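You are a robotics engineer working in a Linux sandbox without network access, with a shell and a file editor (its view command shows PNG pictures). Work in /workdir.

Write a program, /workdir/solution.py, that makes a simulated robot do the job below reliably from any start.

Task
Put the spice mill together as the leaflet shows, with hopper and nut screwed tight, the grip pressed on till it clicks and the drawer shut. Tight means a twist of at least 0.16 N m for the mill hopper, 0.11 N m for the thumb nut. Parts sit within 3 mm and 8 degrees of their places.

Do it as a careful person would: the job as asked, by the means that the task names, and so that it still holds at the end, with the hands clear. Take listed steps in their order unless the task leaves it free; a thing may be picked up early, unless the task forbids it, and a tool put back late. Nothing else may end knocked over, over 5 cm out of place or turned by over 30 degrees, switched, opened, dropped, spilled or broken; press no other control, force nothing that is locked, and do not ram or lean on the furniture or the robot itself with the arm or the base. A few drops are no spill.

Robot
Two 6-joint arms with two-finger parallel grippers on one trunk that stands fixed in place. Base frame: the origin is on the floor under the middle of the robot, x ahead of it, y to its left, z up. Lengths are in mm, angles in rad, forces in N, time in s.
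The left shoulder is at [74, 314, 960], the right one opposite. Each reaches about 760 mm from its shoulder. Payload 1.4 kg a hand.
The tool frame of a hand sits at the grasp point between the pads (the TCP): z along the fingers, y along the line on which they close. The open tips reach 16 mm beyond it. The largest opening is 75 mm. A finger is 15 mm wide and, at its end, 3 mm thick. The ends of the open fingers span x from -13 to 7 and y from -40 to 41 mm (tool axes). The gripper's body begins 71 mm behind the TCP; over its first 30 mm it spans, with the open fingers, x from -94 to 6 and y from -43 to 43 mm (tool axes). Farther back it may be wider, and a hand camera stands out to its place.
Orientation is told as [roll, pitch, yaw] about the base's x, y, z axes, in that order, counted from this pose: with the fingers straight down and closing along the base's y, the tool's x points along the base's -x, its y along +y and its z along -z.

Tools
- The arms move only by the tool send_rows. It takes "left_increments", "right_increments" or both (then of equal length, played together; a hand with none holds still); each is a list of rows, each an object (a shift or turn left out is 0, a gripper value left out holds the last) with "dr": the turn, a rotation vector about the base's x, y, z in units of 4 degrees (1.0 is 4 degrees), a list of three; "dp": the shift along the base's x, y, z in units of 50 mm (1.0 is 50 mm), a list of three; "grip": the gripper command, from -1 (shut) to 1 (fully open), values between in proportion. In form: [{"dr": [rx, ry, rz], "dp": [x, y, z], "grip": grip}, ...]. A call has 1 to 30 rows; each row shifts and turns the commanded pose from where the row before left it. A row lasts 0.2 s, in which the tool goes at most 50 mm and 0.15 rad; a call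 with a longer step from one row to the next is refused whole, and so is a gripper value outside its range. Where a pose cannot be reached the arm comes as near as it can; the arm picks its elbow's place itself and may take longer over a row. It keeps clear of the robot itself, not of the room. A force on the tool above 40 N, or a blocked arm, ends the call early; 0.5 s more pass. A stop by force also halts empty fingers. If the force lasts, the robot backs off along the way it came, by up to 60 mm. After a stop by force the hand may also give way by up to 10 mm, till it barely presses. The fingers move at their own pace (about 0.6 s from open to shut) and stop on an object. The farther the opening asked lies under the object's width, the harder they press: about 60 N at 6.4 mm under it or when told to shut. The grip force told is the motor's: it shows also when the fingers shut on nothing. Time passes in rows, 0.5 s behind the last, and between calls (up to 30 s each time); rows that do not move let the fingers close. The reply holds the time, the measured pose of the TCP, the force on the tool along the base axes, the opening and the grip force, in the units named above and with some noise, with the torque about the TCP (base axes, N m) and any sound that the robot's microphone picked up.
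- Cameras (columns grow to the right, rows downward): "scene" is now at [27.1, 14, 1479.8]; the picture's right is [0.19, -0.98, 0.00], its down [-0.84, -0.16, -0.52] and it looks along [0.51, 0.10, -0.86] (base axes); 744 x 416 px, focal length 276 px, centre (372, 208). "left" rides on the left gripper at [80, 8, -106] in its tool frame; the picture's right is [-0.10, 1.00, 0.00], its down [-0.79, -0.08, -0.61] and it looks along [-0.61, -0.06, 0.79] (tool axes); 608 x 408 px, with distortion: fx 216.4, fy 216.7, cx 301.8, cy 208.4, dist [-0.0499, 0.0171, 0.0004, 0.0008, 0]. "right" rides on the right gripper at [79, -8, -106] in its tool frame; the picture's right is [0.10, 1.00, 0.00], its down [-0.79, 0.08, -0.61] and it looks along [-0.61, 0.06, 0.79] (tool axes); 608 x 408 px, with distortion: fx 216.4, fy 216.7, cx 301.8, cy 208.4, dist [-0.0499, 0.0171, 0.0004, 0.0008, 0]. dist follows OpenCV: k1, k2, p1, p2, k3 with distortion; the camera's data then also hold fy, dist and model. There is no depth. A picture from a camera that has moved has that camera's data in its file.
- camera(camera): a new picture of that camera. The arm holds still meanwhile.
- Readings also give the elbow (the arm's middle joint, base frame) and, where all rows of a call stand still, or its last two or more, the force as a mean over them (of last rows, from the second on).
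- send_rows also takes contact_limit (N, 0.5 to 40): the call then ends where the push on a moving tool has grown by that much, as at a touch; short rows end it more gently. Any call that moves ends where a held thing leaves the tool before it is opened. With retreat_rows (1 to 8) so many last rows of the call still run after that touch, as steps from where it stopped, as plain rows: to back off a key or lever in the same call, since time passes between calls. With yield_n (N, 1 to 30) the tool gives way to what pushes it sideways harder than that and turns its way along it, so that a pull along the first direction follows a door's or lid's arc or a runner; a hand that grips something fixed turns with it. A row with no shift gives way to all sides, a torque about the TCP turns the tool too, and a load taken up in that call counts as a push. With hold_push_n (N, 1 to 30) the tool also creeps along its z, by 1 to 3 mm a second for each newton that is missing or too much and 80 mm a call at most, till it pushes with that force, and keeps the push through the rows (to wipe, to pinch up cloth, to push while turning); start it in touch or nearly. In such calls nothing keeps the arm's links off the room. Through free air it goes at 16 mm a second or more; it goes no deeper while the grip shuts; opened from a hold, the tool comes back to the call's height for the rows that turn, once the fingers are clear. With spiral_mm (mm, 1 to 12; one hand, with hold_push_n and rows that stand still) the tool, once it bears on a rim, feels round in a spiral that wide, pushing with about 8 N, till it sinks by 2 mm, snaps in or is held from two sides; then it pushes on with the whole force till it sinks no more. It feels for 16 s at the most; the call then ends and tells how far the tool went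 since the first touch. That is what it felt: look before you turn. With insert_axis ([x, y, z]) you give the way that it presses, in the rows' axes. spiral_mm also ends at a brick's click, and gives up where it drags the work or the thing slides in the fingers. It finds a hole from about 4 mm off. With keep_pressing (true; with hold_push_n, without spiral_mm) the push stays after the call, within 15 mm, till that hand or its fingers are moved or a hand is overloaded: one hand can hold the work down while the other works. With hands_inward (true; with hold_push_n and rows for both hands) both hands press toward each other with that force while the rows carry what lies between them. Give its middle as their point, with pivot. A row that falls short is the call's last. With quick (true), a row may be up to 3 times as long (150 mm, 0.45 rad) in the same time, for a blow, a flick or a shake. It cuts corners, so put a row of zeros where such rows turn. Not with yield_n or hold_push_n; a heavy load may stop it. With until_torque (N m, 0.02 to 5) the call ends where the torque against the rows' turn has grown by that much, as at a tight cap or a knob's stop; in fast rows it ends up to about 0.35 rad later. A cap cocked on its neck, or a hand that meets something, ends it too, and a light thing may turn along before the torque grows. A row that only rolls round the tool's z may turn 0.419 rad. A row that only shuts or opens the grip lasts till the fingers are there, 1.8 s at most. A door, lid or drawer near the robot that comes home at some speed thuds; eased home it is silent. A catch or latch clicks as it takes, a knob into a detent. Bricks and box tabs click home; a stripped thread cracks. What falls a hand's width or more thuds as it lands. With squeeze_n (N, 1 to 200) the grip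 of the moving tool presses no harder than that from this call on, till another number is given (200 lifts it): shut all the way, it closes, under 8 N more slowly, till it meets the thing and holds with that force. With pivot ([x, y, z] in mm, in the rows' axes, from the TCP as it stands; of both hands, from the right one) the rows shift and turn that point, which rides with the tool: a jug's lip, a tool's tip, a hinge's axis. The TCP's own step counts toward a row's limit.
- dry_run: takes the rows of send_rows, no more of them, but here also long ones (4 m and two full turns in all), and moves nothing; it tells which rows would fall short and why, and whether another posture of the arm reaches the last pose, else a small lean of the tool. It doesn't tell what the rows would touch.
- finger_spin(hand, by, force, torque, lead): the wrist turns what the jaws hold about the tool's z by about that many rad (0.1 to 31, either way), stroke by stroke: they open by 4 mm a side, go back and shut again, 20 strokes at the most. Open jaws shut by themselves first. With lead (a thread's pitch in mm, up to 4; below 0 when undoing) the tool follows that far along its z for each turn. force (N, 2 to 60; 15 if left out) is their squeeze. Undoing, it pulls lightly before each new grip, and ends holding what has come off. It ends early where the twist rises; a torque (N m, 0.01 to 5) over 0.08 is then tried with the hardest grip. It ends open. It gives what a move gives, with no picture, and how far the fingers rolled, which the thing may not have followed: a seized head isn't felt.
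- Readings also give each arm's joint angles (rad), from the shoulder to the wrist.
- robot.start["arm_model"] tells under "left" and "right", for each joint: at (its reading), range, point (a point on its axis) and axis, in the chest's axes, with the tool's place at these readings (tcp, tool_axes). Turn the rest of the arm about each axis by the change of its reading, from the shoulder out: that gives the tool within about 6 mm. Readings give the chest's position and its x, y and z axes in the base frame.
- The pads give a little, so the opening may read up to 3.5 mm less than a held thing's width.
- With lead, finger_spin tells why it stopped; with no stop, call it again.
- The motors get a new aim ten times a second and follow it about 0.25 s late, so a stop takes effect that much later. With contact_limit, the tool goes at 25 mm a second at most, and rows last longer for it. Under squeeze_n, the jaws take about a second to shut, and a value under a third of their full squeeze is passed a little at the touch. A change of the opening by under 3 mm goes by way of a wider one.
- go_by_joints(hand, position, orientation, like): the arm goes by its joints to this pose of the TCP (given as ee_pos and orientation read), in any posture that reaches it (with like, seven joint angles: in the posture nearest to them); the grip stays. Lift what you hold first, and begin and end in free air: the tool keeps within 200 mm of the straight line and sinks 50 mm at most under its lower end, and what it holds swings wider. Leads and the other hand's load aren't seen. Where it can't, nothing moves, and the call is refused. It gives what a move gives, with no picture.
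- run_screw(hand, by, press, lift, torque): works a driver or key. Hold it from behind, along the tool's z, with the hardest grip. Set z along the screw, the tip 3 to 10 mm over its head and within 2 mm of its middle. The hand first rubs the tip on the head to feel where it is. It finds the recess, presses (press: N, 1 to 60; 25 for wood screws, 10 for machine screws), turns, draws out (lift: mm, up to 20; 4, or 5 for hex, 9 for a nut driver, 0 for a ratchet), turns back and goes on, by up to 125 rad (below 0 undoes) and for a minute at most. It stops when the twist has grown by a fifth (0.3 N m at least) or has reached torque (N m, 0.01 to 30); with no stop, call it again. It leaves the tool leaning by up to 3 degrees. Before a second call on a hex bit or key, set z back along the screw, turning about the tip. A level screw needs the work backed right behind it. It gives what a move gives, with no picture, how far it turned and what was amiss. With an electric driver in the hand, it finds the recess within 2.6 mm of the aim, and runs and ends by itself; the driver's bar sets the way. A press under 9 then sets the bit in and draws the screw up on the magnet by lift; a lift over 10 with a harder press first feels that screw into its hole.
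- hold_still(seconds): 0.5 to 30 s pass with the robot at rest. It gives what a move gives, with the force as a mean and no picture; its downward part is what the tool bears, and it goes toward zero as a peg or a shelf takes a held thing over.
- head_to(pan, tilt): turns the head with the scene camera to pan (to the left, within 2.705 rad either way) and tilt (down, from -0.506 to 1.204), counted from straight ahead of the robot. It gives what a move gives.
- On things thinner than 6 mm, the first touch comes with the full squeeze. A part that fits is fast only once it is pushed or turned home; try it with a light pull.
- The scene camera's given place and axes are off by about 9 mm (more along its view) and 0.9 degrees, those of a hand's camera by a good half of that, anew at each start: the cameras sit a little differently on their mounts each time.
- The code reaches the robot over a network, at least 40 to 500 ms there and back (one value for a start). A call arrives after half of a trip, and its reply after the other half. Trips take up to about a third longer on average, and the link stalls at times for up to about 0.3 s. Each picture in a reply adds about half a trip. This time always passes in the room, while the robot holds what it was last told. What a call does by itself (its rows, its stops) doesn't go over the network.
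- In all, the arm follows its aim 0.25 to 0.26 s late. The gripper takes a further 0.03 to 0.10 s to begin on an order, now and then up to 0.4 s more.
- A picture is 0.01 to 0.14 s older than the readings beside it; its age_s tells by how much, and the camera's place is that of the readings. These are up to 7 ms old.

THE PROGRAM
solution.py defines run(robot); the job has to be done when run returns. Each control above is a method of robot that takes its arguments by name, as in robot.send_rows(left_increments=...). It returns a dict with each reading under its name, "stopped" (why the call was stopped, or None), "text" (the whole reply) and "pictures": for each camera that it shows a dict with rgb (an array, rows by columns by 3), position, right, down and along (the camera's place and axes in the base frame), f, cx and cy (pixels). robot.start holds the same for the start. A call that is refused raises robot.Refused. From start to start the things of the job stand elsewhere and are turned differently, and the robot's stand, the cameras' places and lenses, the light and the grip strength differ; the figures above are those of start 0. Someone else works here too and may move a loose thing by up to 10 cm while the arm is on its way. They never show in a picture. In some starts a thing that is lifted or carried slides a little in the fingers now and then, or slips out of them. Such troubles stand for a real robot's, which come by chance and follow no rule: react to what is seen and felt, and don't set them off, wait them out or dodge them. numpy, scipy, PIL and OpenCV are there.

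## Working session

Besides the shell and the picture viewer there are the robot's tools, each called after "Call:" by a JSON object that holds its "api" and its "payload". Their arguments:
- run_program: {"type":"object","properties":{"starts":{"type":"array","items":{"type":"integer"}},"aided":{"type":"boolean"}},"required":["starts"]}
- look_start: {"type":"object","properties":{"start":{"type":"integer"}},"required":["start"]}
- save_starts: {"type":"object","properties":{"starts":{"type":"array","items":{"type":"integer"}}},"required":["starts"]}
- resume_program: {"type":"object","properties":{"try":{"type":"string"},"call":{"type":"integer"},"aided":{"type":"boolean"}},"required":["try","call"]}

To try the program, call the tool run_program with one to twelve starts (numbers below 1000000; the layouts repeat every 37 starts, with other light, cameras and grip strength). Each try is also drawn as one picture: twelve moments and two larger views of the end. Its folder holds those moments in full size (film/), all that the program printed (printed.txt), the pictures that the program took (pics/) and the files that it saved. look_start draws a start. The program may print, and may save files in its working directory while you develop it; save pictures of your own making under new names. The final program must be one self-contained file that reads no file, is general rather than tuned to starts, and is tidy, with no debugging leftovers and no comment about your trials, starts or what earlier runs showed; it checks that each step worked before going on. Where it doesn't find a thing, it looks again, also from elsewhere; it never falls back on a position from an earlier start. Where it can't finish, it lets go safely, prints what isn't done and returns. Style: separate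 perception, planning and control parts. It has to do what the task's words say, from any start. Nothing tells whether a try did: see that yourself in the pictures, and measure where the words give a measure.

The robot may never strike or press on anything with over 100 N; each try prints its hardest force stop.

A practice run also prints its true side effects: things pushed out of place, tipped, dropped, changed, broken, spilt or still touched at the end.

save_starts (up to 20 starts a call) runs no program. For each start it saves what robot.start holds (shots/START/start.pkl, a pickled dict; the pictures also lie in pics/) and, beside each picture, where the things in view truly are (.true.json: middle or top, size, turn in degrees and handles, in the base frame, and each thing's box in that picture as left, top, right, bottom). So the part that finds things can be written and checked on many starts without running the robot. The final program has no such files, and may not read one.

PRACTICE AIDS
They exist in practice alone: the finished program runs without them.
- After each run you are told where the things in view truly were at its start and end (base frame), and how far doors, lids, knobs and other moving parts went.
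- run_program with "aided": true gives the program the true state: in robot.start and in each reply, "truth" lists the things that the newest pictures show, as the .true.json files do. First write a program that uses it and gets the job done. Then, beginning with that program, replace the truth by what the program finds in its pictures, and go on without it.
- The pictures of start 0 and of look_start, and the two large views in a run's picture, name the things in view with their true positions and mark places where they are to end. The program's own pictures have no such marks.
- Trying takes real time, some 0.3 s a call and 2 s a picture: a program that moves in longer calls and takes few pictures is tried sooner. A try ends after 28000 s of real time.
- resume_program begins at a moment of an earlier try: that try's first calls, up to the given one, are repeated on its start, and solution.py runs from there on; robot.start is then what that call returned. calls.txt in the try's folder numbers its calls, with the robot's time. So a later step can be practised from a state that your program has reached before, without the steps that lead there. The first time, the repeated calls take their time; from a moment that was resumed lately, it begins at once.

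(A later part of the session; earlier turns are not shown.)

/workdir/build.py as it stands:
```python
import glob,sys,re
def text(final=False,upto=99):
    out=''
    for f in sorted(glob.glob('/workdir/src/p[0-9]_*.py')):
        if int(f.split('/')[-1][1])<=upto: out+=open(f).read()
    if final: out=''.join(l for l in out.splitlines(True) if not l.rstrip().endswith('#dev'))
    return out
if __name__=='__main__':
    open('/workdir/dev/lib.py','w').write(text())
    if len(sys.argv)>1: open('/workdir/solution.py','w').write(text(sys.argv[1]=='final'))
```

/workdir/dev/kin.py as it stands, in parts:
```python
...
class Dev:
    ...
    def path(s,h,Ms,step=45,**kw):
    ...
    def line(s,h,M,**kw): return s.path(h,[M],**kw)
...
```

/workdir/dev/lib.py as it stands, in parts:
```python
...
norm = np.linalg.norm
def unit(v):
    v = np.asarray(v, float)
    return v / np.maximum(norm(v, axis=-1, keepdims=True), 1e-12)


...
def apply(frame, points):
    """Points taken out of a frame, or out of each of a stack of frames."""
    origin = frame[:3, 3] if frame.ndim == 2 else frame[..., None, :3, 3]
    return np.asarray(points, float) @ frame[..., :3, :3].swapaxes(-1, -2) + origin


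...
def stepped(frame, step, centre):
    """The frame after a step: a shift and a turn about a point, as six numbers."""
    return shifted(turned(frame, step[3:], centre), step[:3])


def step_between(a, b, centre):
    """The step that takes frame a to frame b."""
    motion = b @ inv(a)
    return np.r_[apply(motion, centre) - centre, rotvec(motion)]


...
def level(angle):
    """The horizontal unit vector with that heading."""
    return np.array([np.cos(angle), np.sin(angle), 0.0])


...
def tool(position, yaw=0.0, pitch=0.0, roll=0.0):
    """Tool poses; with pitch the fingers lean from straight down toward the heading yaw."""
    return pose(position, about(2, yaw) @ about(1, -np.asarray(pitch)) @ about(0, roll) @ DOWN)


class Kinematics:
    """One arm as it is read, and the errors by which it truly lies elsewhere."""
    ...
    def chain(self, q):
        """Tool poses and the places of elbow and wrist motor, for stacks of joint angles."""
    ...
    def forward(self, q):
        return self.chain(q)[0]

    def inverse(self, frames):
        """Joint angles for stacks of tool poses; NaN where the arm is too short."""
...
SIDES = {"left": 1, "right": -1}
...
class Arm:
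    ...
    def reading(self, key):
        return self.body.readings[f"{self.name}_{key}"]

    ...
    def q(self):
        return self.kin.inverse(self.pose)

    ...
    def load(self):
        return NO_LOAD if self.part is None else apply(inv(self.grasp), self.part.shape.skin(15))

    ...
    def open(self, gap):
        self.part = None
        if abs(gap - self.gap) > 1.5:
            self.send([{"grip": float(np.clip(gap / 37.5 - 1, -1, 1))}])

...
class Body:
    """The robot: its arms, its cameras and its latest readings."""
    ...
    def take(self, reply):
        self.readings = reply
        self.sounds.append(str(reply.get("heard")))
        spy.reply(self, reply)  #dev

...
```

```bash
cd /workdir; cat dev/ex.py; ls runs/0{19,20,21,22,23,24}*/ | head -80; cat dev/par.sh; cat dev/t_plan.py
```

```text
from kin import *
import time
np.set_printoptions(precision=2,suppress=True,linewidth=200)
Z=np.array([0,0,1.]);norm=np.linalg.norm
CAL=pickle.load(open('/workdir/dev/cal.pkl','rb'))
def tau(h,q):
    a,q2,q3,q4,ph,ps=q;A=rz(a);B=BASE[h];X,Y,Z=np.eye(3)
    s=np.array([20.,0,0]);e=s+ry(q2)@[0,0,264];j4=e+ry(q2+q3-np.pi/2)@[245,0,60];th=q2+q3+q4-np.pi;w=j4+ry(th)@[0,0,-74]
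    Rr=ry(th)@rx(ph)@rz(ps)@DOWN
    pts=np.array([B,B+A@s,B+A@e,B+A@j4,B+A@w,B+A@w]);ax=np.array([Z,A@Y,A@Y,A@Y,A@ry(th)@X,A@ry(th)@rx(ph)@Z])
    coms=[(1.0,B+A@(s+e)/2,1),(0.8,B+A@(e+j4)/2,2),(0.4,B+A@(j4+w)/2,3),(0.35,B+A@w,4),(0.7,B+A@(w+Rr@[15,0,60]),5)]
    return np.array([sum(m*9.81e-3*np.cross(c-pts[j],-Z)@ax[j] for m,c,k in coms if k>=j) for j in range(6)])
def sh(M,d):
    N=M.copy();N[:3,3]+=d;return N
def spin(M,c,a):
    return T(rz(a),np.array(c)-rz(a)@c)@M
def radial(h,p): return np.arctan2(p[1]-BASE[h][1],p[0]-BASE[h][0])
def gp(p,yaw,pitch,depth=8):
    M=tool(p,yaw,pitch);M[:3,3]-=depth*M[:3,2];return M
class Cal(Dev):
    def __init__(s,robot,start):
        super().__init__(robot);s.x={h:CAL[start,h] for h in BASE};s.band={h:np.radians([.15,.4,.4,.3,.2,.25]) for h in BASE}
        s.logf='/workdir/dev/log_%d.pkl'%start
        if s.r['time']>0 and os.path.exists(s.logf):
            f=open(s.logf,'rb');best=None;key=np.r_[s.r['left_ee_pos'],s.r['right_ee_pos'],s.r['time']]
            try:
                while True:
                    k,c,t=pickle.load(f);d=norm(k-key)
                    if best is None or d<=best[0]: best=d,c,t
            except EOFError: pass
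            print('resumed',best[0]);s.cmd=best[1];s.truth={**best[2],**s.truth}
    def log(s): pickle.dump((np.r_[s.r['left_ee_pos'],s.r['right_ee_pos'],s.r['time']],dict(s.cmd),dict(s.truth)),open(s.logf,'ab'))
    def rows(s,h,rows,**kw):
        k=super().rows(h,rows,**kw);s.log();return k
    def off(s,h,q): return s.x[h][:6]+s.x[h][15:]*tau(h,q)
    def q(s,h): return ik(h,s.pose(h))
    def true(s,h): q=s.q(h);return fk(h,q+s.off(h,q))
    def qc(s,h,M): q=ik(h,M);return q-s.off(h,q-s.off(h,q))
    def c(s,h,M): return fk(h,s.qc(h,M))
    def aim(s,h): q=ik(h,s.cmd[h]);return fk(h,q+s.off(h,q))
    def goto(s,h,M,z=None): return s.go(h,s.c(h,M),z)
    def lin(s,h,M,**kw): return s.path(h,[s.c(h,M)],**kw)
    def lins(s,h,Ms,**kw): return s.path(h,[s.c(h,M) for M in Ms],**kw)
    def settle(s,h,M,n=4,tol=0.3,v=False):
        qt=s.qc(h,M);tl=tol/np.array([450,450,350,240,170,100])
        for i in range(n):
            e=qt-s.q(h);qc=ik(h,s.cmd[h]);lag=qc-s.q(h)
            if v: print('  settle',i,s.true(h)[:3,3]-M[:3,3],np.degrees(e),np.degrees(lag))
            if norm(s.true(h)[:3,3]-M[:3,3])<tol: break
            lead=np.where(np.sign(e)==np.sign(lag),np.maximum(np.abs(lag),0.5*s.band[h]),0.7*s.band[h])*np.sign(e)
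            s.path(h,[fk(h,np.where(np.abs(e)>tl,qt+lead,qc))])
        if v: print('  settled',s.true(h)[:3,3]-M[:3,3])
    def snap(s,h,tag=''):
        r=s.robot.camera(camera=h);s.note(r)
        d=dict(pic=r['pictures'][h],cam=h,read={k:v for k,v in s.r.items() if k!='pictures'},truth=dict(s.truth),tag=tag,cmd=dict(s.cmd))
        pickle.dump(d,open('snap_%03d.pkl'%s.n,'wb'));s.n+=1
        return d
    def where(s,name,cam='scene'):
        s.snap(cam,name);t=s.truth[name];print('  #%d'%(s.n-1),name,t['centre'],'yaw',t['yaw'],'tilt',t['tilt'],t['foot_top_z'],{k:v for k,v in t.items() if k not in('name','centre','size','yaw','tilt','foot_top_z')} or '')
        return np.array(t['centre'])
    def say(s,h,tag=''):
        r=s.r;print(tag,'t',r['time'],s.true(h)[:3,3].round(1),'lag',(s.cmd[h][:3,3]-s.pose(h)[:3,3]).round(1),'F',r[h+'_ft_force'],'M',r[h+'_torque'],'gap',r[h+'_finger_gap'],r[h+'_grip_force'],r['stopped'] or '',{k:v for k,v in r.items() if not k.startswith(('left_','right_','chest','head','stops so','left joints','right joints')) and k not in('text','pictures','truth','time','stopped','arm_model')} or '')
    show=say
    def axis(s):
        t=s.truth['spice mill case'];c=np.array(t['centre']);c[2]=t['foot_top_z'][0]
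        return c+rz(np.radians(t['yaw']))@[0,5,0]
    def park(s,h): s.goto(h,tool([250,450 if h=='left' else -450,1000]),z=1000)
    def pick(s,h,name,z,pitch,yaw=None,gap=75,squeeze=40,depth=8):
        c=s.where(name);p=np.r_[c[:2],s.truth[name]['foot_top_z'][0]+z]
        M=gp(p,radial(h,p) if yaw is None else yaw,pitch,depth)
        s.grip(h,gap);s.goto(h,sh(M,[0,0,70]),z=950);s.lin(h,M);s.settle(h,M,v=True)
        s.grip(h,0,squeeze_n=squeeze);s.say(h,'gripped');s.lin(h,sh(M,[0,0,max(60,910-M[2,3])]));c=s.where(name,h)
        return inv(s.true(h))@np.r_[c,1]
    def save(s,tag): pickle.dump((s.cmd,s.truth),open('/workdir/dev/st_%s.pkl'%tag,'wb'))
    def load(s,tag): s.cmd,s.truth=pickle.load(open('/workdir/dev/st_%s.pkl'%tag,'rb'))
def at(c,o,yaw,P):
    M=tool([0,0,0],yaw,P);M[:3,3]=c-M[:3,:3]@o[:3];return M
runs/019_start13/:
calls.txt
film
film.png
pics
printed.txt
snap_000.pkl
snap_001.pkl
snap_002.pkl
snap_003.pkl
snap_004.pkl
snap_005.pkl
snap_006.pkl
snap_007.pkl
snap_008.pkl
snap_009.pkl
snap_010.pkl
snap_011.pkl
snap_012.pkl
snap_013.pkl
snap_014.pkl
snap_015.pkl
snap_016.pkl
snap_017.pkl
snap_018.pkl
snap_019.pkl
snap_020.pkl
snap_021.pkl
snap_022.pkl
snap_023.pkl
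snap_024.pkl
snap_025.pkl
snap_026.pkl
snap_027.pkl
snap_028.pkl
solution.py

runs/020_start13/:
calls.txt
film
film.png
pics
printed.txt
snap_000.pkl
snap_001.pkl
snap_002.pkl
snap_003.pkl
snap_004.pkl
snap_005.pkl
snap_006.pkl
snap_007.pkl
snap_008.pkl
snap_009.pkl
snap_010.pkl
snap_011.pkl
snap_012.pkl
snap_013.pkl
solution.py

runs/021_start13/:
calls.txt
film
film.png
pics
printed.txt
snap_000.pkl
snap_001.pkl
snap_002.pkl
snap_003.pkl
snap_004.pkl
snap_005.pkl
snap_006.pkl
snap_007.pkl
snap_008.pkl
snap_009.pkl
solution.py

runs/022_start13/:
calls.txt
film
cd /workdir; python3 build.py; cd dev; export OMP_NUM_THREADS=1 OPENBLAS_NUM_THREADS=1
f=$1; shift
python3 $f 0 "$@" > o1.txt 2>&1 &
python3 $f 1 "$@" > o2.txt 2>&1
wait; cat o1.txt o2.txt
from data import *
import json,sys
from m_fing import mount
def layout(s):
    T={}
    for c in ['scene','left','right']:
        for t in json.load(open(f'/workdir/shots/{s}/pics/000_{c}.true.json'))['things']: T[t['name']]=t
    W=World();sp=T['burr spindle']['centre'];W.board=pose([sp[0]-90,sp[1]-160,752]);c=T['spice mill case']
    W.case=pose(np.r_[c['centre'][:2],752],about(2,np.radians(c['yaw'])))@pose([0,5,0])
    for n,p in NAMES.items():
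        t=T[n];R=about(2,np.radians(t['yaw']));c=np.array(t['centre']);a=np.radians(t['tilt'])
        if t['tilt']>70: R=R@about(0,a)
        elif a: R=rot(a*np.cross(Z,board_edge(W.board,c)[1]))@R
        F=pose(c-R@p.shape.middle,R)
        if not a: F[2,3]=t['foot_top_z'][0]
        W.loose[p]=Fit(F)
    return W
K={h:Kinematics(np.array([60.,300*s,960]),mount(h)) for h,s in(('left',1),('right',-1))}
PARK={h:K[h].inverse(tool([220,500*s,1010])) for h,s in(('left',1),('right',-1))}
OTHER={'left':'right','right':'left'}
def spaces(W,*wo): return {h:Space(K[h],W.board,W.things(*wo),K[OTHER[h]].balls(PARK[OTHER[h]],75)) for h in K}
def desc(m):
    T=m.start@m.grasp.frame
    return '%s%s(p%.0f>%.0f c%.1f)'%(m.arm[0].upper(),'' if m.mounts else '*',np.degrees(np.arctan2(-T[2,0],-T[2,2])),np.degrees(m.grasp.pitch),m.cost)
def routes(W,p,m):
    S=spaces(W)[m.arm];k=K[m.arm];a=k.inverse(shifted(m.start,HOVER*Z)@m.grasp.frame)
    r=S.route(PARK[m.arm],a,m.grasp.gap);S=spaces(W,p)[m.arm]
    b=k.inverse(shifted(m.end,(p.entry+30 if m.mounts and p is not drawer else HOVER)*Z)@m.grasp.frame)
    r2=S.route(a,b,m.grasp.hold.width,apply(inv(m.grasp.frame),p.shape.skin(15)))
    return ''.join('X' if x is None else str(len(x)) for x in(r,r2))
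if __name__=='__main__':
  L=range(37) if len(sys.argv)<3 else map(int,sys.argv[2:])
  for s in list(L)[int(sys.argv[1])::2]:
    W=layout(s);o='%2d'%s;t=time.time()
    for p in PARTS[1:]:
        if W.in_lane(p.shape,W.loose[p].frame):
            m=plan_move(spaces(W,p),W,p,HOVER) or plan_move(spaces(W,p),W,p,HOVER,spare=4.5);o+=' aside:'+p.name[:3]+(desc(m) if m else '!!!')
            if m: W.loose[p]=Fit(m.end)
    for p in PARTS:
        o+=' '+p.name[:3]+':';S=spaces(W,p);G=S
        if p is crank: W.crank_turn=plan_crank_turn(S,W);o+='<%.0f>'%np.degrees(W.crank_turn)
        if p is nut:
            room,h,F,sp=plan_steadying(S,W.case@W.mounted[crank]);o+='[%s %.0f]'%(h,room);G={h:sp} if h else S
        for k in range(4):
            m=plan_move(S,W,p,HOVER,G)
            if not m: m=plan_move(S,W,p,HOVER,G,spare=4.5);o+='n'
            if not m: o+='!!!';break
            o+=desc(m)+routes(W,p,m)
            if m.mounts: break
            F=m.end
            if abs(angle_between(F[:3,2],Z)-SIDE-0.2)<0.01: F=canonical(p,F);F=F@pose(rotation=about(0,-0.2*np.sign(F[2,1])))
            W.loose[p]=Fit(F)
        del W.loose[p];W.mounted[p]=W.seat(p)
        if p is drawer:
            S=spaces(W,p);c=[plan_push(S[h],drawer_way(W.case,1)[-1],W.case@drawer.seat)[0] for h in K];o+=' push%.1f/%.1f'%tuple(c)
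    print(o if '!' in o or 'X' in o or '<0>' not in o or len(sys.argv)>2 else o[:o.index('push')],'%.0fs'%(time.time()-t),flush=True)
```

```bash
cd /workdir; cp solution.py /tmp/sol_026.py; cat > solution.py <<'EOF'
import sys; sys.path.insert(0,'/workdir/dev')
from lib import *
import lib,pickle
lib.spy.reply=lambda *a:None
def run(robot):
    B=Body(robot);rng=np.random.default_rng(int(robot.start['right_ee_pos'][0]*10));D=[]
    def rec(tag):
        r=B.readings
        D.append(dict(t=r['time'],tag=tag,**{h:dict(cmd=a.kin.inverse(a.command),q=a.kin.inverse(a.read_pose),F=a.reading('ft_force'),M=a.reading('torque'),base=a.kin.base) for h,a in B.arms.items()}))
    def go(G,tag,pace=35):
        S={h:step_between(a.command,G[h],a.command[:3,3]) for h,a in B.arms.items()}
        n=max(int(max(norm(s[:3])/pace,norm(s[3:])/0.14))+1 for s in S.values())
        r=robot.send_rows(**{h+'_increments':[{"dp":(s[:3]/50/n).tolist(),"dr":(np.degrees(s[3:])/4/n).tolist()}]*n for h,s in S.items()})
        B.take(r)
        for h,a in B.arms.items(): a.command=a.read_pose if r['stopped'] else G[h]
        rec(tag+(' stop' if r['stopped'] else ''))
    rec('start')
    go({h:tool([260,420*s,1000]) for h,s in SIDES.items()},'big')
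    for x,y,z,yaw,p in((380,260,950,0,.5),(480,130,960,-.4,.8),(480,170,960,.5,.8),(330,200,950,-.3,.4)):
        C={h:tool([x,y*s,z],yaw*s,p) for h,s in SIDES.items()}
        go(C,'big');G=C
        for k in range(16):
            size=rng.choice([1,2,4,8,20])
            G={h:stepped(G[h],np.r_[unit(rng.normal(size=3)+(C[h]-G[h])[:3,3]/20)*size,rng.normal(size=3)*size*.002],G[h][:3,3]) for h in C}
            go(G,'%d'%size,rng.choice([4,14]))
            if k%8==3:
                B.take(robot.hold_still(seconds=3));rec('hold')
            if k%8==6:
                B.take(robot.send_rows(left_increments=[{'grip':rng.uniform(-.9,1)}],right_increments=[{'grip':rng.uniform(-.9,1)}]));rec('grip')
    pickle.dump(D,open('arm.pkl','wb'))
EOF
```

```text
(no output)
```

Call:
{"api": "run_program", "payload": {"starts": [3,9,13,31,32,34], "aided": true}}

```text
start 3: the program ran to its end; ended at 115 s after 85 calls; force stops 0; side effects: none; picture: runs/027_start3/film.png
truly, at the start (base frame, mm): spice mill case middle [399.0, 102.0, 796.0], turned -90.0 degrees; spice drawer middle [300.0, -2.0, 774.0], turned -133.0 degrees; ring burr middle [249.0, 407.0, 764.0], turned 163.0 degrees; burr spindle middle [444.0, 262.0, 814.0], turned -90.0 degrees; hopper cover middle [421.0, 350.0, 762.0], turned 121.0 degrees; thrust collar middle [245.0, 223.0, 757.0], turned 159.0 degrees; mill crank middle [429.0, -68.0, 766.0], turned 27.0 degrees; mill hopper middle [294.0, 352.0, 777.0], turned 48.0 degrees; thumb nut middle [390.0, -218.0, 762.0], turned -57.0 degrees; crank grip middle [243.0, -30.0, 771.0], turned 26.0 degrees; pastry board middle [354.0, 102.0, 753.0], turned -90.0 degrees; mill leaflet middle [658.0, 102.0, 873.0], turned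 -90.0 degrees
truly, at the end (base frame, mm): spice mill case middle [399.0, 102.0, 796.0], turned -90.0 degrees; spice drawer middle [300.0, -2.0, 774.0], turned -133.0 degrees; ring burr middle [249.0, 407.0, 764.0], turned 163.0 degrees; burr spindle middle [444.0, 262.0, 814.0], turned -90.0 degrees; hopper cover middle [421.0, 350.0, 762.0], turned 121.0 degrees; thrust collar middle [245.0, 223.0, 757.0], turned 159.0 degrees; mill crank middle [429.0, -68.0, 766.0], turned 27.0 degrees; mill hopper middle [294.0, 352.0, 777.0], turned 48.0 degrees; thumb nut middle [390.0, -218.0, 762.0], turned -57.0 degrees; crank grip middle [243.0, -30.0, 771.0], turned 26.0 degrees; pastry board middle [354.0, 102.0, 753.0], turned -90.0 degrees; mill leaflet middle [658.0, 102.0, 873.0], turned -90.0 degrees

start 9: the program ran to its end; ended at 117 s after 85 calls; force stops 0; side effects: none; picture: runs/027_start9/film.png
truly, at the start (base frame, mm): spice mill case middle [365.0, -126.0, 796.0], turned 42.0 degrees; spice drawer middle [474.0, -322.0, 774.0], turned 61.0 degrees; ring burr middle [423.0, 328.0, 760.0], turned 81.0 degrees; burr spindle middle [479.0, 156.0, 814.0], turned -90.0 degrees; hopper cover middle [501.0, 235.0, 762.0], turned 54.0 degrees; thrust collar middle [359.0, 177.0, 757.0], turned -147.0 degrees; mill crank middle [339.0, -362.0, 761.0], turned 92.0 degrees; mill hopper middle [299.0, 50.0, 777.0], turned -77.0 degrees; thumb nut middle [261.0, -214.0, 762.0], turned -96.0 degrees; crank grip middle [497.0, -185.0, 771.0], turned -121.0 degrees; pastry board middle [389.0, -4.0, 753.0], turned -90.0 degrees; mill leaflet middle [695.0, -20.0, 873.0], turned -90.0 degrees
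truly, at the end (base frame, mm): spice mill case middle [365.0, -126.0, 796.0], turned 42.0 degrees; spice drawer middle [474.0, -322.0, 774.0], turned 61.0 degrees; ring burr middle [423.0, 328.0, 760.0], turned 81.0 degrees; burr spindle middle [479.0, 156.0, 814.0], turned -90.0 degrees; hopper cover middle [501.0, 235.0, 762.0], turned 54.0 degrees; thrust collar middle [359.0, 177.0, 757.0], turned -147.0 degrees; mill crank middle [339.0, -362.0, 761.0], turned 92.0 degrees; mill hopper middle [299.0, 50.0, 777.0], turned -77.0 degrees; thumb nut middle [261.0, -214.0, 762.0], turned -96.0 degrees; crank grip middle [497.0, -185.0, 771.0], turned -121.0 degrees; pastry board middle [389.0, -4.0, 753.0], turned -90.0 degrees; mill leaflet middle [695.0, -20.0, 873.0], turned -90.0 degrees

start 13: the program ran to its end; ended at 148 s after 85 calls; force stops 0; side effects: none; picture: runs/027_start13/film.png
truly, at the start (base frame, mm): spice mill case middle [469.0, 31.0, 796.0], turned -90.0 degrees; spice drawer middle [333.0, -90.0, 774.0], turned -77.0 degrees; ring burr middle [457.0, 233.0, 764.0], turned -117.0 degrees; burr spindle middle [514.0, 191.0, 814.0], turned -90.0 degrees; hopper cover middle [367.0, 203.0, 762.0], turned -85.0 degrees; thrust collar middle [320.0, 313.0, 757.0], turned 155.0 degrees; mill crank middle [535.0, -211.0, 766.0], turned -113.0 degrees; mill hopper middle [420.0, 314.0, 777.0], turned -167.0 degrees; thumb nut middle [493.0, -129.0, 762.0], turned -92.0 degrees; crank grip middle [404.0, -273.0, 771.0], turned -76.0 degrees; pastry board middle [424.0, 31.0, 753.0], turned -90.0 degrees
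truly, at the end (base frame, mm): spice mill case middle [469.0, 31.0, 796.0], turned -90.0 degrees; spice drawer middle [333.0, -90.0, 774.0], turned -77.0 degrees; ring burr middle [457.0, 233.0, 764.0], turned -117.0 degrees; burr spindle middle [514.0, 191.0, 814.0], turned -90.0 degrees; hopper cover middle [367.0, 203.0, 762.0], turned -85.0 degrees; thrust collar middle [320.0, 313.0, 757.0], turned 155.0 degrees; mill crank middle [535.0, -211.0, 766.0], turned -113.0 degrees; mill hopper middle [420.0, 314.0, 777.0], turned -167.0 degrees; thumb nut middle [493.0, -129.0, 762.0], turned -92.0 degrees; crank grip middle [404.0, -273.0, 771.0], turned -76.0 degrees; pastry board middle [424.0, 31.0, 753.0], turned -90.0 degrees; mill leaflet middle [730.0, 19.0, 873.0], turned -89.0 degrees

start 31: the program ran to its end; ended at 141 s after 85 calls; force stops 0; side effects: none; picture: runs/027_start31/film.png
truly, at the start (base frame, mm): spice mill case middle [505.0, 137.0, 796.0], turned -90.0 degrees; spice drawer middle [558.0, -65.0, 774.0], turned -165.0 degrees; ring burr middle [552.0, 487.0, 752.0], turned 16.0 degrees; burr spindle middle [550.0, 297.0, 814.0], turned -90.0 degrees; hopper cover middle [394.0, 292.0, 762.0], turned -18.0 degrees; thrust collar middle [383.0, 471.0, 754.0], turned -178.0 degrees; mill crank middle [350.0, -195.0, 763.0], turned 144.0 degrees; mill hopper middle [472.0, 414.0, 777.0], turned -134.0 degrees; thumb nut middle [422.0, -211.0, 751.0], turned -33.0 degrees; crank grip middle [522.0, -165.0, 771.0], turned -24.0 degrees; pastry board middle [460.0, 137.0, 753.0], turned -90.0 degrees
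truly, at the end (base frame, mm): spice mill case middle [505.0, 137.0, 796.0], turned -90.0 degrees; spice drawer middle [558.0, -65.0, 774.0], turned -165.0 degrees; ring burr middle [552.0, 487.0, 752.0], turned 16.0 degrees; burr spindle middle [550.0, 297.0, 814.0], turned -90.0 degrees; hopper cover middle [394.0, 292.0, 762.0], turned -18.0 degrees; thrust collar middle [383.0, 471.0, 754.0], turned -178.0 degrees; mill crank middle [350.0, -195.0, 763.0], turned 144.0 degrees; mill hopper middle [472.0, 414.0, 777.0], turned -134.0 degrees; thumb nut middle [422.0, -211.0, 751.0], turned -33.0 degrees; crank grip middle [522.0, -165.0, 771.0], turned -24.0 degrees; pastry board middle [460.0, 137.0, 753.0], turned -90.0 degrees

start 32: the program ran to its end; ended at 112 s after 85 calls; force stops 0; side effects: none; picture: runs/027_start32/film.png
truly, at the start (base frame, mm): spice mill case middle [540.0, 31.0, 796.0], turned -90.0 degrees; spice drawer middle [396.0, -145.0, 774.0], turned 35.0 degrees; ring burr middle [628.0, 335.0, 764.0], turned 79.0 degrees; burr spindle middle [585.0, 191.0, 814.0], turned -90.0 degrees; hopper cover middle [517.0, 227.0, 762.0], turned -96.0 degrees; thrust collar middle [354.0, 40.0, 757.0], turned -137.0 degrees; mill crank middle [471.0, -224.0, 766.0], turned 61.0 degrees; mill hopper middle [411.0, 342.0, 777.0], turned -12.0 degrees; thumb nut middle [407.0, 102.0, 762.0], turned -50.0 degrees; crank grip middle [564.0, -272.0, 771.0], turned -119.0 degrees; pastry board middle [495.0, 31.0, 753.0], turned -90.0 degrees
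truly, at the end (base frame, mm): spice mill case middle [540.0, 31.0, 796.0], turned -90.0 degrees; spice drawer middle [396.0, -145.0, 774.0], turned 35.0 degrees; ring burr middle [628.0, 335.0, 764.0], turned 79.0 degrees; burr spindle middle [585.0, 191.0, 814.0], turned -90.0 degrees; hopper cover middle [517.0, 227.0, 762.0], turned -96.0 degrees; thrust collar middle [354.0, 40.0, 757.0], turned -137.0 degrees; mill crank middle [471.0, -224.0, 766.0], turned 61.0 degrees; mill hopper middle [411.0, 342.0, 777.0], turned -12.0 degrees; thumb nut middle [407.0, 102.0, 762.0], turned -50.0 degrees; crank grip middle [564.0, -272.0, 771.0], turned -119.0 degrees; pastry board middle [495.0, 31.0, 753.0], turned -90.0 degrees

start 34: the program ran to its end; ended at 114 s after 85 calls; force stops 0; side effects: none; picture: runs/027_start34/film.png
truly, at the start (base frame, mm): spice mill case middle [434.0, 66.0, 796.0], turned -90.0 degrees; spice drawer middle [345.0, -87.0, 774.0], turned -127.0 degrees; ring burr middle [356.0, 224.0, 764.0], turned -45.0 degrees; burr spindle middle [479.0, 226.0, 814.0], turned -90.0 degrees; hopper cover middle [260.0, 127.0, 762.0], turned 33.0 degrees; thrust collar middle [403.0, 283.0, 757.0], turned -172.0 degrees; mill crank middle [434.0, -272.0, 754.0], turned -172.0 degrees; mill hopper middle [473.0, 370.0, 777.0], turned -138.0 degrees; thumb nut middle [344.0, -289.0, 750.0], turned 134.0 degrees; crank grip middle [472.0, -204.0, 771.0], turned 177.0 degrees; pastry board middle [389.0, 66.0, 753.0], turned -90.0 degrees
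truly, at the end (base frame, mm): spice mill case middle [434.0, 66.0, 796.0], turned -90.0 degrees; spice drawer middle [345.0, -87.0, 774.0], turned -127.0 degrees; ring burr middle [356.0, 224.0, 764.0], turned -45.0 degrees; burr spindle middle [479.0, 226.0, 814.0], turned -90.0 degrees; hopper cover middle [260.0, 127.0, 762.0], turned 33.0 degrees; thrust collar middle [403.0, 283.0, 757.0], turned -172.0 degrees; mill crank middle [434.0, -272.0, 754.0], turned -172.0 degrees; mill hopper middle [473.0, 370.0, 777.0], turned -138.0 degrees; thumb nut middle [344.0, -289.0, 750.0], turned 134.0 degrees; crank grip middle [472.0, -204.0, 771.0], turned 177.0 degrees; pastry board middle [389.0, 66.0, 753.0], turned -90.0 degrees; mill leaflet middle [696.0, -3.0, 873.0], turned -88.0 degrees
```

```bash
cd /workdir; cat > dev/m_fr.py <<'EOF'
import pickle,glob,numpy as np
np.set_printoptions(precision=2,suppress=True,linewidth=200)
import cv2
R={p.split('/')[-2]:pickle.load(open(p,'rb')) for p in sorted(glob.glob('/workdir/runs/027_*/arm.pkl'))}
if __name__=='__main__':
  D=R['027_start13'];h='left'
  for a,b in list(zip(D,D[1:]))[:45]:
    print('%-5s %5.1f dcmd %s dq %s lag %s'%(b['tag'],b['t']-a['t'],*[' '.join('%6.2f'%x for x in np.degrees(v)) for v in(b[h]['cmd']-a[h]['cmd'],b[h]['q']-a[h]['q'],b[h]['cmd']-b[h]['q'])]))
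  im=np.full((2*300,3*500,3),255,np.uint8)
  for j in range(6):
    for k,(n,D) in enumerate(list(R.items())[:3]):
      for h in('left','right'):
        for a,b in zip(D[1:],D[2:]):
            x=np.degrees(b[h]['q']-a[h]['q'])[j];y=np.degrees(b[h]['cmd']-b[h]['q'])[j]
            cv2.circle(im,(int(j%3*500+250+np.clip(x*100,-245,245)),int(j//3*300+150-y*120)),2,[(255,0,0),(0,150,0),(0,0,255)][k],-1 if h=='left' else 1)
    cv2.line(im,(j%3*500,j//3*300+150),(j%3*500+490,j//3*300+150),(0,0,0))
  cv2.imwrite('/workdir/v/a.png',im)
EOF
python3 dev/m_fr.py
```

```text
big     2.9 dcmd  -9.97  -4.61   4.16   1.16  -0.97   9.80 dq  -9.61  -4.29   3.84   1.00  -0.92   9.45 lag  -0.36  -0.32   0.32   0.16  -0.05   0.36
big     2.1 dcmd -34.36  -4.89  17.93 -41.44   3.90  33.37 dq -34.39  -5.13  17.72 -41.11   3.58  33.58 lag  -0.32  -0.09   0.53  -0.18   0.27   0.15
8       1.6 dcmd  -1.53  -0.77  -0.51   0.06   2.70   1.76 dq  -1.66  -0.11  -0.25   0.22   2.68   1.75 lag  -0.19  -0.75   0.27  -0.34   0.29   0.17
8       1.6 dcmd   1.23  -0.64   1.11  -1.20   0.20  -0.44 dq   0.80  -1.25   1.35  -1.35   0.60  -0.21 lag   0.23  -0.15   0.03  -0.19  -0.10  -0.07
20      1.4 dcmd  -1.42  -1.41   0.66   0.97  -3.51   1.05 dq  -1.02  -1.00   0.33   0.74  -3.29   0.74 lag  -0.16  -0.55   0.37   0.03  -0.32   0.24
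4       1.2 dcmd   0.34  -0.51   1.08  -1.16   0.39  -0.63 dq   0.23  -0.45   0.68  -0.58   0.03  -0.18 lag  -0.05  -0.62   0.77  -0.55   0.04  -0.21
hold    4.0 dcmd   0.00   0.00   0.00   0.00   0.00   0.00 dq   0.00   0.04   0.02   0.00  -0.01   0.00 lag  -0.05  -0.65   0.75  -0.55   0.05  -0.21
20      1.4 dcmd   3.43  -2.82   5.38  -5.28  -0.99  -1.72 dq   3.31  -2.81   5.24  -5.15  -0.69  -1.69 lag   0.06  -0.66   0.88  -0.69  -0.25  -0.24
4       1.2 dcmd   0.82  -0.05   0.30  -1.21  -0.74   0.27 dq   0.70  -0.37   0.76  -1.46  -0.63   0.14 lag   0.18  -0.34   0.42  -0.43  -0.36  -0.11
20      2.2 dcmd  -0.66   3.48  -3.09  -1.46   1.94   1.11 dq  -0.22   3.03  -2.61  -1.57   1.22   0.82 lag  -0.25   0.11  -0.06  -0.33   0.36   0.18
grip    1.5 dcmd   0.00   0.00   0.00   0.00   0.00   0.00 dq  -0.12   0.11  -0.22   0.13   0.18   0.10 lag  -0.13   0.00   0.16  -0.46   0.18   0.08
20      1.4 dcmd  -5.00  -0.86   2.82  -2.32   4.96   4.63 dq  -4.88  -0.88   2.96  -2.77   4.76   4.48 lag  -0.25   0.02   0.02  -0.00   0.39   0.23
1       1.2 dcmd   0.06  -0.38   0.31  -0.11  -0.12   0.10 dq   0.06  -0.21   0.12  -0.05  -0.12  -0.07 lag  -0.25  -0.15   0.21  -0.06   0.39   0.40
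8       1.7 dcmd   0.52  -1.15  -0.44   0.72  -0.05   0.43 dq   0.35  -1.01  -0.26   0.82   0.22   0.83 lag  -0.08  -0.29   0.03  -0.16   0.12  -0.01
4       1.4 dcmd  -0.33  -0.01  -1.10   1.76   0.76   0.60 dq  -0.51  -0.04  -1.26   1.85   1.01   0.50 lag   0.11  -0.25   0.18  -0.25  -0.13   0.09
2       1.2 dcmd   0.14  -0.34   0.16  -0.04   0.23  -0.19 dq   0.31  -0.26   0.14  -0.17   0.01   0.01 lag  -0.07  -0.33   0.21  -0.11   0.09  -0.11
hold    4.1 dcmd   0.00   0.00   0.00   0.00   0.00   0.00 dq  -0.10  -0.01  -0.02   0.03   0.02   0.03 lag   0.03  -0.32   0.22  -0.14   0.06  -0.14
8       1.6 dcmd  -1.68   0.64   1.20  -1.18   3.17   2.01 dq  -1.66   0.19   0.88  -0.85   3.20   1.81 lag   0.01   0.13   0.55  -0.47   0.03   0.06
8       1.1 dcmd   0.14  -1.19  -0.03  -0.33   0.30  -1.86 dq   0.24  -0.51  -0.05  -0.03   0.18  -1.48 lag  -0.08  -0.56   0.57  -0.77   0.15  -0.32
4       1.2 dcmd   0.35  -0.67   0.08   0.82  -0.72  -1.31 dq   0.21  -0.64  -0.00   0.52  -0.30  -1.36 lag   0.05  -0.59   0.65  -0.47  -0.27  -0.27
grip    1.4 dcmd   0.00   0.00   0.00   0.00   0.00   0.00 dq  -0.11  -0.09   0.12  -0.13   0.09   0.07 lag   0.16  -0.51   0.54  -0.34  -0.36  -0.34
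1       1.2 dcmd   0.03  -0.29   0.41  -0.27  -0.11  -0.01 dq   0.11  -0.62   0.73  -0.62  -0.37  -0.05 lag   0.08  -0.17   0.21   0.01  -0.10  -0.30
big     2.0 dcmd -10.11  22.01 -18.73 -11.83 -13.11 -13.74 dq  -9.66  21.25 -18.21 -11.42 -13.30 -14.02 lag  -0.37   0.59  -0.31  -0.40   0.09  -0.02
4       1.2 dcmd  -0.47   1.11  -1.21   0.58   1.58  -0.30 dq  -0.66   1.59  -2.09   1.00   1.56   0.05 lag  -0.18   0.11   0.58  -0.82   0.12  -0.37
4       1.5 dcmd  -0.02   0.51  -0.38  -0.41  -0.84  -0.27 dq  -0.28   0.47  -0.19  -0.68  -0.39  -0.48 lag   0.07   0.15   0.38  -0.55  -0.34  -0.16
8       1.5 dcmd  -0.32   1.57  -1.48   0.38  -0.55   1.21 dq  -0.09   1.32  -0.98   0.19  -0.57   0.78 lag  -0.15   0.40  -0.12  -0.35  -0.32   0.27
1       1.2 dcmd  -0.08   0.04  -0.29   0.35   0.03   0.15 dq  -0.00   0.34  -0.58   0.36  -0.15   0.37 lag  -0.22   0.10   0.17  -0.36  -0.14   0.06
hold    4.0 dcmd   0.00   0.00   0.00   0.00   0.00   0.00 dq   0.01  -0.06   0.09  -0.15  -0.00  -0.00 lag  -0.23   0.16   0.08  -0.21  -0.13   0.06
8       1.3 dcmd  -0.16  -1.94   1.98  -0.38   0.53   0.55 dq  -0.05  -1.26   1.68  -0.42   0.12   0.52 lag  -0.34  -0.53   0.38  -0.17   0.28   0.09
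4       1.2 dcmd   0.14   0.34  -0.26  -0.61   0.55   0.70 dq  -0.14   0.07  -0.12  -0.12   0.61   0.83 lag  -0.06  -0.25   0.24  -0.66   0.21  -0.04
4       1.2 dcmd  -0.53  -0.81   1.13  -0.70   0.40  -0.15 dq  -0.35  -0.63   0.89  -0.77   0.48  -0.01 lag  -0.23  -0.44   0.48  -0.59   0.14  -0.18
grip    1.5 dcmd   0.00   0.00   0.00   0.00   0.00   0.00 dq  -0.02  -0.00   0.00  -0.00  -0.03  -0.03 lag  -0.21  -0.44   0.48  -0.59   0.16  -0.15
4       1.2 dcmd   0.00  -1.59   2.39  -2.20  -0.58   0.08 dq  -0.01  -1.54   2.45  -2.23  -0.39  -0.10 lag  -0.20  -0.49   0.42  -0.56  -0.03   0.03
20      2.2 dcmd  -0.82   0.06   3.36  -5.35  -2.74   4.27 dq  -0.73  -0.06   3.06  -5.21  -2.75   4.06 lag  -0.29  -0.37   0.72  -0.70  -0.02   0.24
1       1.2 dcmd   0.02  -0.09  -0.17   0.41   0.09   0.05 dq   0.21  -0.10   0.22  -0.23  -0.06  -0.07 lag  -0.47  -0.36   0.33  -0.06   0.14   0.36
2       1.2 dcmd   0.25  -0.46   0.89  -1.00  -0.13  -0.26 dq  -0.03  -0.25   0.61  -0.43   0.03   0.02 lag  -0.18  -0.58   0.61  -0.63  -0.02   0.08
4       1.2 dcmd   0.59  -0.26  -0.01  -0.21  -0.77  -0.56 dq   0.18  -0.29   0.14  -0.53  -0.32  -0.30 lag   0.23  -0.55   0.46  -0.31  -0.47  -0.19
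hold    4.0 dcmd   0.00   0.00   0.00   0.00   0.00   0.00 dq   0.03  -0.02   0.08  -0.06  -0.04   0.02 lag   0.20  -0.52   0.38  -0.25  -0.43  -0.20
4       1.1 dcmd   0.61   0.63  -0.20  -0.43  -0.93  -0.46 dq   0.83   0.05  -0.03  -0.11  -1.09  -0.35 lag  -0.01   0.06   0.21  -0.57  -0.27  -0.31
8       1.7 dcmd   0.78   1.76  -3.84   3.92  -0.33  -0.80 dq   0.60   1.46  -3.37   3.17  -0.36  -0.93 lag   0.17   0.36  -0.26   0.18  -0.24  -0.18
20      2.2 dcmd  -2.28   4.20  -7.79   5.27   2.62  -4.06 dq  -1.94   4.38  -7.85   5.25   2.20  -3.88 lag  -0.16   0.18  -0.20   0.19   0.19  -0.35
grip    1.6 dcmd   0.00   0.00   0.00   0.00   0.00   0.00 dq  -0.04   0.02   0.02  -0.04   0.09   0.03 lag  -0.12   0.16  -0.22   0.24   0.10  -0.38
4       1.2 dcmd  -0.17  -0.15   0.24   0.67   0.35  -0.41 dq  -0.05   0.02  -0.17   0.91  -0.03  -0.52 lag  -0.25   0.00   0.18  -0.00   0.48  -0.27
big     2.5 dcmd  -2.49   1.88  -5.70  19.77  37.70  46.30 dq  -2.73   1.65  -5.15  19.16  38.04  45.79 lag  -0.01   0.23  -0.37   0.61   0.14   0.25
4       1.2 dcmd  -0.58   0.85  -1.65   1.90   0.80   2.15 dq  -0.52   0.95  -2.00   2.16   0.87   2.13 lag  -0.07   0.14  -0.02   0.35   0.06   0.27
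```

View /workdir/v/a.png

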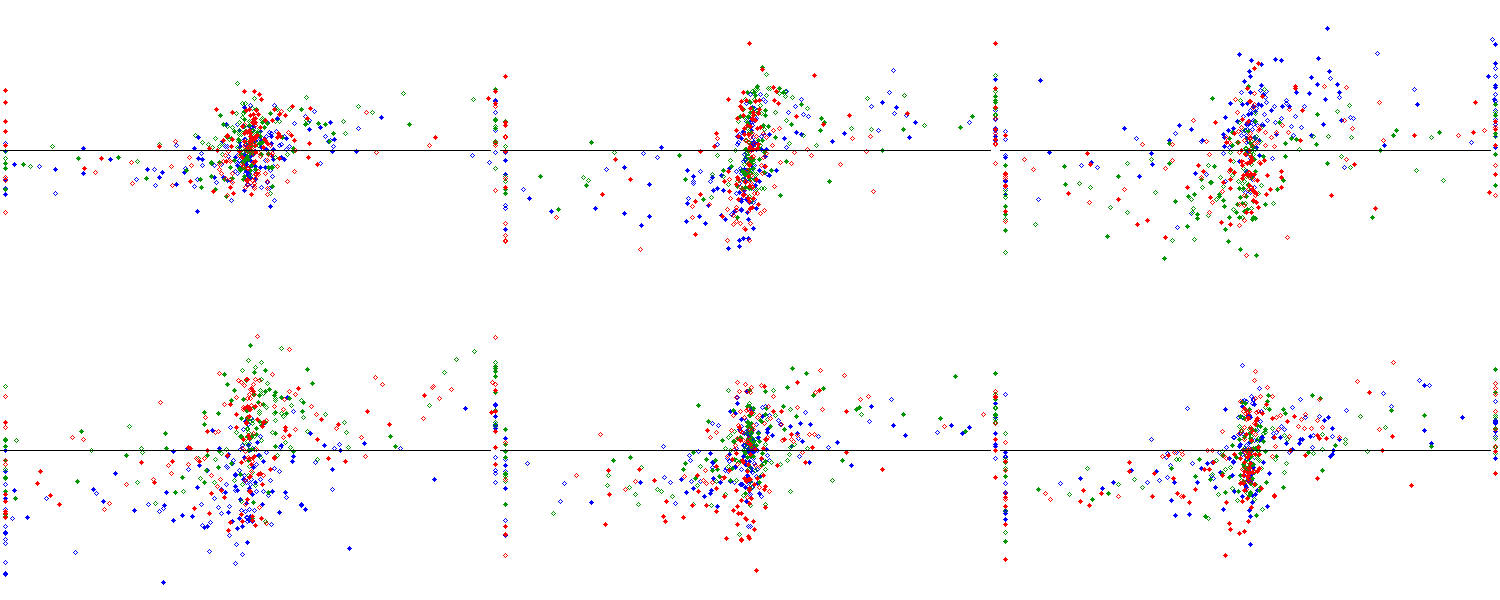

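```bash
cd /workdir/dev; cat > m_fr2.py <<'EOF'
from m_fr import *
from lib import *
K=Kinematics(np.zeros(3),np.eye(4))
def J(q): return np.array([(K.forward(q+1e-5*e)-K.forward(q))[:3,3]/1e-5 for e in np.eye(6)]).T
def grav(q):
    s=q[1];f=q[1]+q[2]-np.pi/2;l=q[1]+q[2]+q[3]-np.pi
    T=K.forward(q);_,e,m=K.chain(q);c=apply(T,[-30,0,-110]);out=lambda p:p[:2]@level(q[0])[:2]
    t4=out(c-m)*1.2; t3=out(c-e)*1.2+out(m-e)*.8;t2=(out(c)-20)*1.2+(out(m)-20)*.8+(out(e)-20)*.9
    return np.array([0,t2,t3,t4,1.2*(c-m)[:2]@level(q[0]+np.pi/2)[:2],0])/100
S=[]
for n,D in R.items():
  for h in('left','right'):
    S.append([(a[h]['cmd'],a[h]['q'],b[h]['cmd'],b[h]['q'],b['tag'],J(b[h]['q']),grav(b[h]['q'])) for a,b in zip(D,D[1:])])
for s in S:
    L=np.degrees([x[2]-x[3] for x in s]);G=np.array([x[6] for x in s]);sg=np.clip(np.degrees([x[3]-x[1] for x in s])/.4,-1,1)
    o=[]
    for j in range(6):
        A=np.c_[np.ones(len(L)),G[:,j]-G[:,j].mean(),sg[:,j]];c=np.linalg.lstsq(A,L[:,j],rcond=None)[0];o.append('%5.2f %5.2f %4.2f (%.2f)'%(*c,(L[:,j]-A@c).std()))
    print(' | '.join(o))
print(np.mean([[x[6] for x in s] for s in S],(0,1)),np.std([[x[6] for x in s] for s in S],(0,1)))
def run(fr,gain,width=1):
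    E=[];Eb=[]
    for s in S:
        sag=np.zeros(6);tr=np.zeros(6)
        for k,(c0,q0,c1,q1,tag,Jq,g) in enumerate(s):
            tr=np.clip(tr+(c1-c0)/np.radians([.15,.4,.4,.3,.2,.25])/width,-1,1)
            e=c1-q1-sag-fr*tr
            if k>3 and tag not in('hold','grip'): (Eb if tag=='big' else E).append(Jq@e)
            sag=sag+max(gain,1/(k+1) if gain else 0)*e
    return np.sqrt(np.mean(np.square(E),0)),np.sqrt(np.mean(np.square(Eb),0))
F=np.radians([.15,.4,.4,.3,.2,.25])
for f in(0,.5,.75,1):
  for g in(0,.1,.25,.5,1):
    a,b=run(F*f,g);print(f,g,a,'%.2f'%norm(a),b,'%.2f'%norm(b))
EOF
python3 m_fr2.py
```

```text
-0.05  0.00 0.13 (0.15) | -0.19 -0.03 0.31 (0.23) |  0.25  0.20 0.23 (0.24) | -0.25 -0.24 0.17 (0.29) | -0.01 -0.04 0.18 (0.18) | -0.11  0.00 0.22 (0.23)
-0.03  0.00 0.11 (0.18) |  0.03 -0.05 0.28 (0.22) |  0.10  0.33 0.28 (0.23) | -0.27 -0.07 0.26 (0.28) | -0.04  0.11 0.15 (0.25) |  0.10  0.00 0.18 (0.22)
-0.00  0.00 0.16 (0.15) |  0.05  0.07 0.15 (0.23) | -0.22  0.04 0.18 (0.29) |  0.20 -0.21 0.22 (0.27) |  0.11 -0.14 0.20 (0.21) | -0.03  0.00 0.25 (0.23)
 0.13  0.00 0.11 (0.16) |  0.03  0.05 0.27 (0.21) | -0.14 -0.22 0.26 (0.21) |  0.13 -0.20 0.23 (0.28) | -0.04  0.11 0.17 (0.25) | -0.08  0.00 0.17 (0.18)
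 0.13  0.00 0.08 (0.19) |  0.09 -0.11 0.28 (0.28) | -0.12  0.27 0.16 (0.29) | -0.05 -0.37 0.21 (0.28) | -0.22 -0.49 0.27 (0.27) | -0.15  0.00 0.21 (0.24)
-0.10  0.00 0.09 (0.15) | -0.23 -0.02 0.25 (0.26) | -0.06  0.60 0.14 (0.27) |  0.22 -0.61 0.20 (0.28) |  0.13  0.38 0.19 (0.26) |  0.10  0.00 0.24 (0.21)
-0.05  0.00 0.17 (0.16) | -0.05 -0.05 0.24 (0.23) |  0.14  0.43 0.21 (0.23) | -0.14 -0.04 0.26 (0.27) | -0.05  0.33 0.24 (0.28) |  0.07  0.00 0.21 (0.24)
 0.09  0.00 0.10 (0.17) | -0.08 -0.01 0.26 (0.24) | -0.00  0.47 0.24 (0.26) | -0.11 -0.38 0.28 (0.25) | -0.04  0.67 0.20 (0.26) | -0.05  0.00 0.16 (0.21)
 0.15  0.00 0.15 (0.17) | -0.08 -0.02 0.32 (0.27) | -0.00 -0.39 0.17 (0.37) | -0.03  0.40 0.17 (0.30) | -0.06 -0.18 0.32 (0.26) | -0.22  0.00 0.21 (0.19)
 0.00  0.00 0.10 (0.23) | -0.19  0.04 0.21 (0.26) |  0.12 -0.31 0.15 (0.26) |  0.06  0.19 0.30 (0.30) | -0.04 -0.07 0.25 (0.25) | -0.05  0.00 0.22 (0.28)
-0.12  0.00 0.10 (0.14) | -0.02 -0.01 0.23 (0.26) |  0.05  0.09 0.15 (0.28) | -0.23 -0.09 0.22 (0.26) |  0.13  0.38 0.12 (0.21) |  0.10  0.00 0.19 (0.19)
-0.28  0.00 0.12 (0.21) | -0.13  0.02 0.30 (0.28) |  0.03 -0.22 0.20 (0.30) | -0.14 -0.23 0.16 (0.32) |  0.19  0.04 0.17 (0.23) |  0.32  0.00 0.13 (0.23)
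[0.   6.16 5.62 0.66 0.   0.  ] [0.   1.5  0.2  0.24 0.16 0.  ]
0 0 [1.12 1.21 1.65] 2.33 [1.95 1.71 0.92] 2.75
0 0.1 [1.01 1.   1.51] 2.07 [1.93 1.71 1.21] 2.84
0 0.25 [0.98 0.95 1.5 ] 2.03 [2.08 1.75 1.31] 3.02
0 0.5 [0.99 0.94 1.51] 2.04 [2.17 1.83 1.41] 3.17
0 1 [1.11 1.02 1.65] 2.23 [2.31 1.96 1.81] 3.53
0.5 0 [0.92 1.04 1.22] 1.84 [1.34 1.21 0.89] 2.02
0.5 0.1 [0.79 0.8  1.03] 1.52 [1.19 1.16 0.98] 1.93
0.5 0.25 [0.75 0.74 1.02] 1.47 [1.28 1.15 1.01] 2.00
0.5 0.5 [0.75 0.72 1.03] 1.46 [1.34 1.18 1.08] 2.09
0.5 1 [0.8  0.78 1.12] 1.58 [1.39 1.27 1.41] 2.35
0.75 0 [0.96 1.02 1.21] 1.85 [1.24 1.14 0.92] 1.92
0.75 0.1 [0.84 0.79 1.03] 1.55 [1.03 1.09 0.92] 1.76
0.75 0.25 [0.81 0.74 1.02] 1.50 [1.09 1.06 0.95] 1.80
0.75 0.5 [0.81 0.72 1.03] 1.49 [1.16 1.07 1.06] 1.90
0.75 1 [0.86 0.78 1.11] 1.60 [1.17 1.15 1.38] 2.15
1 0 [1.09 1.05 1.36] 2.04 [1.33 1.22 0.96] 2.04
1 0.1 [1.   0.85 1.21] 1.79 [1.13 1.2  0.91] 1.88
1 0.25 [0.98 0.81 1.21] 1.75 [1.16 1.17 0.98] 1.92
1 0.5 [0.97 0.8  1.22] 1.75 [1.24 1.17 1.16] 2.06
1 1 [1.04 0.86 1.29] 1.87 [1.26 1.24 1.5 ] 2.32
```

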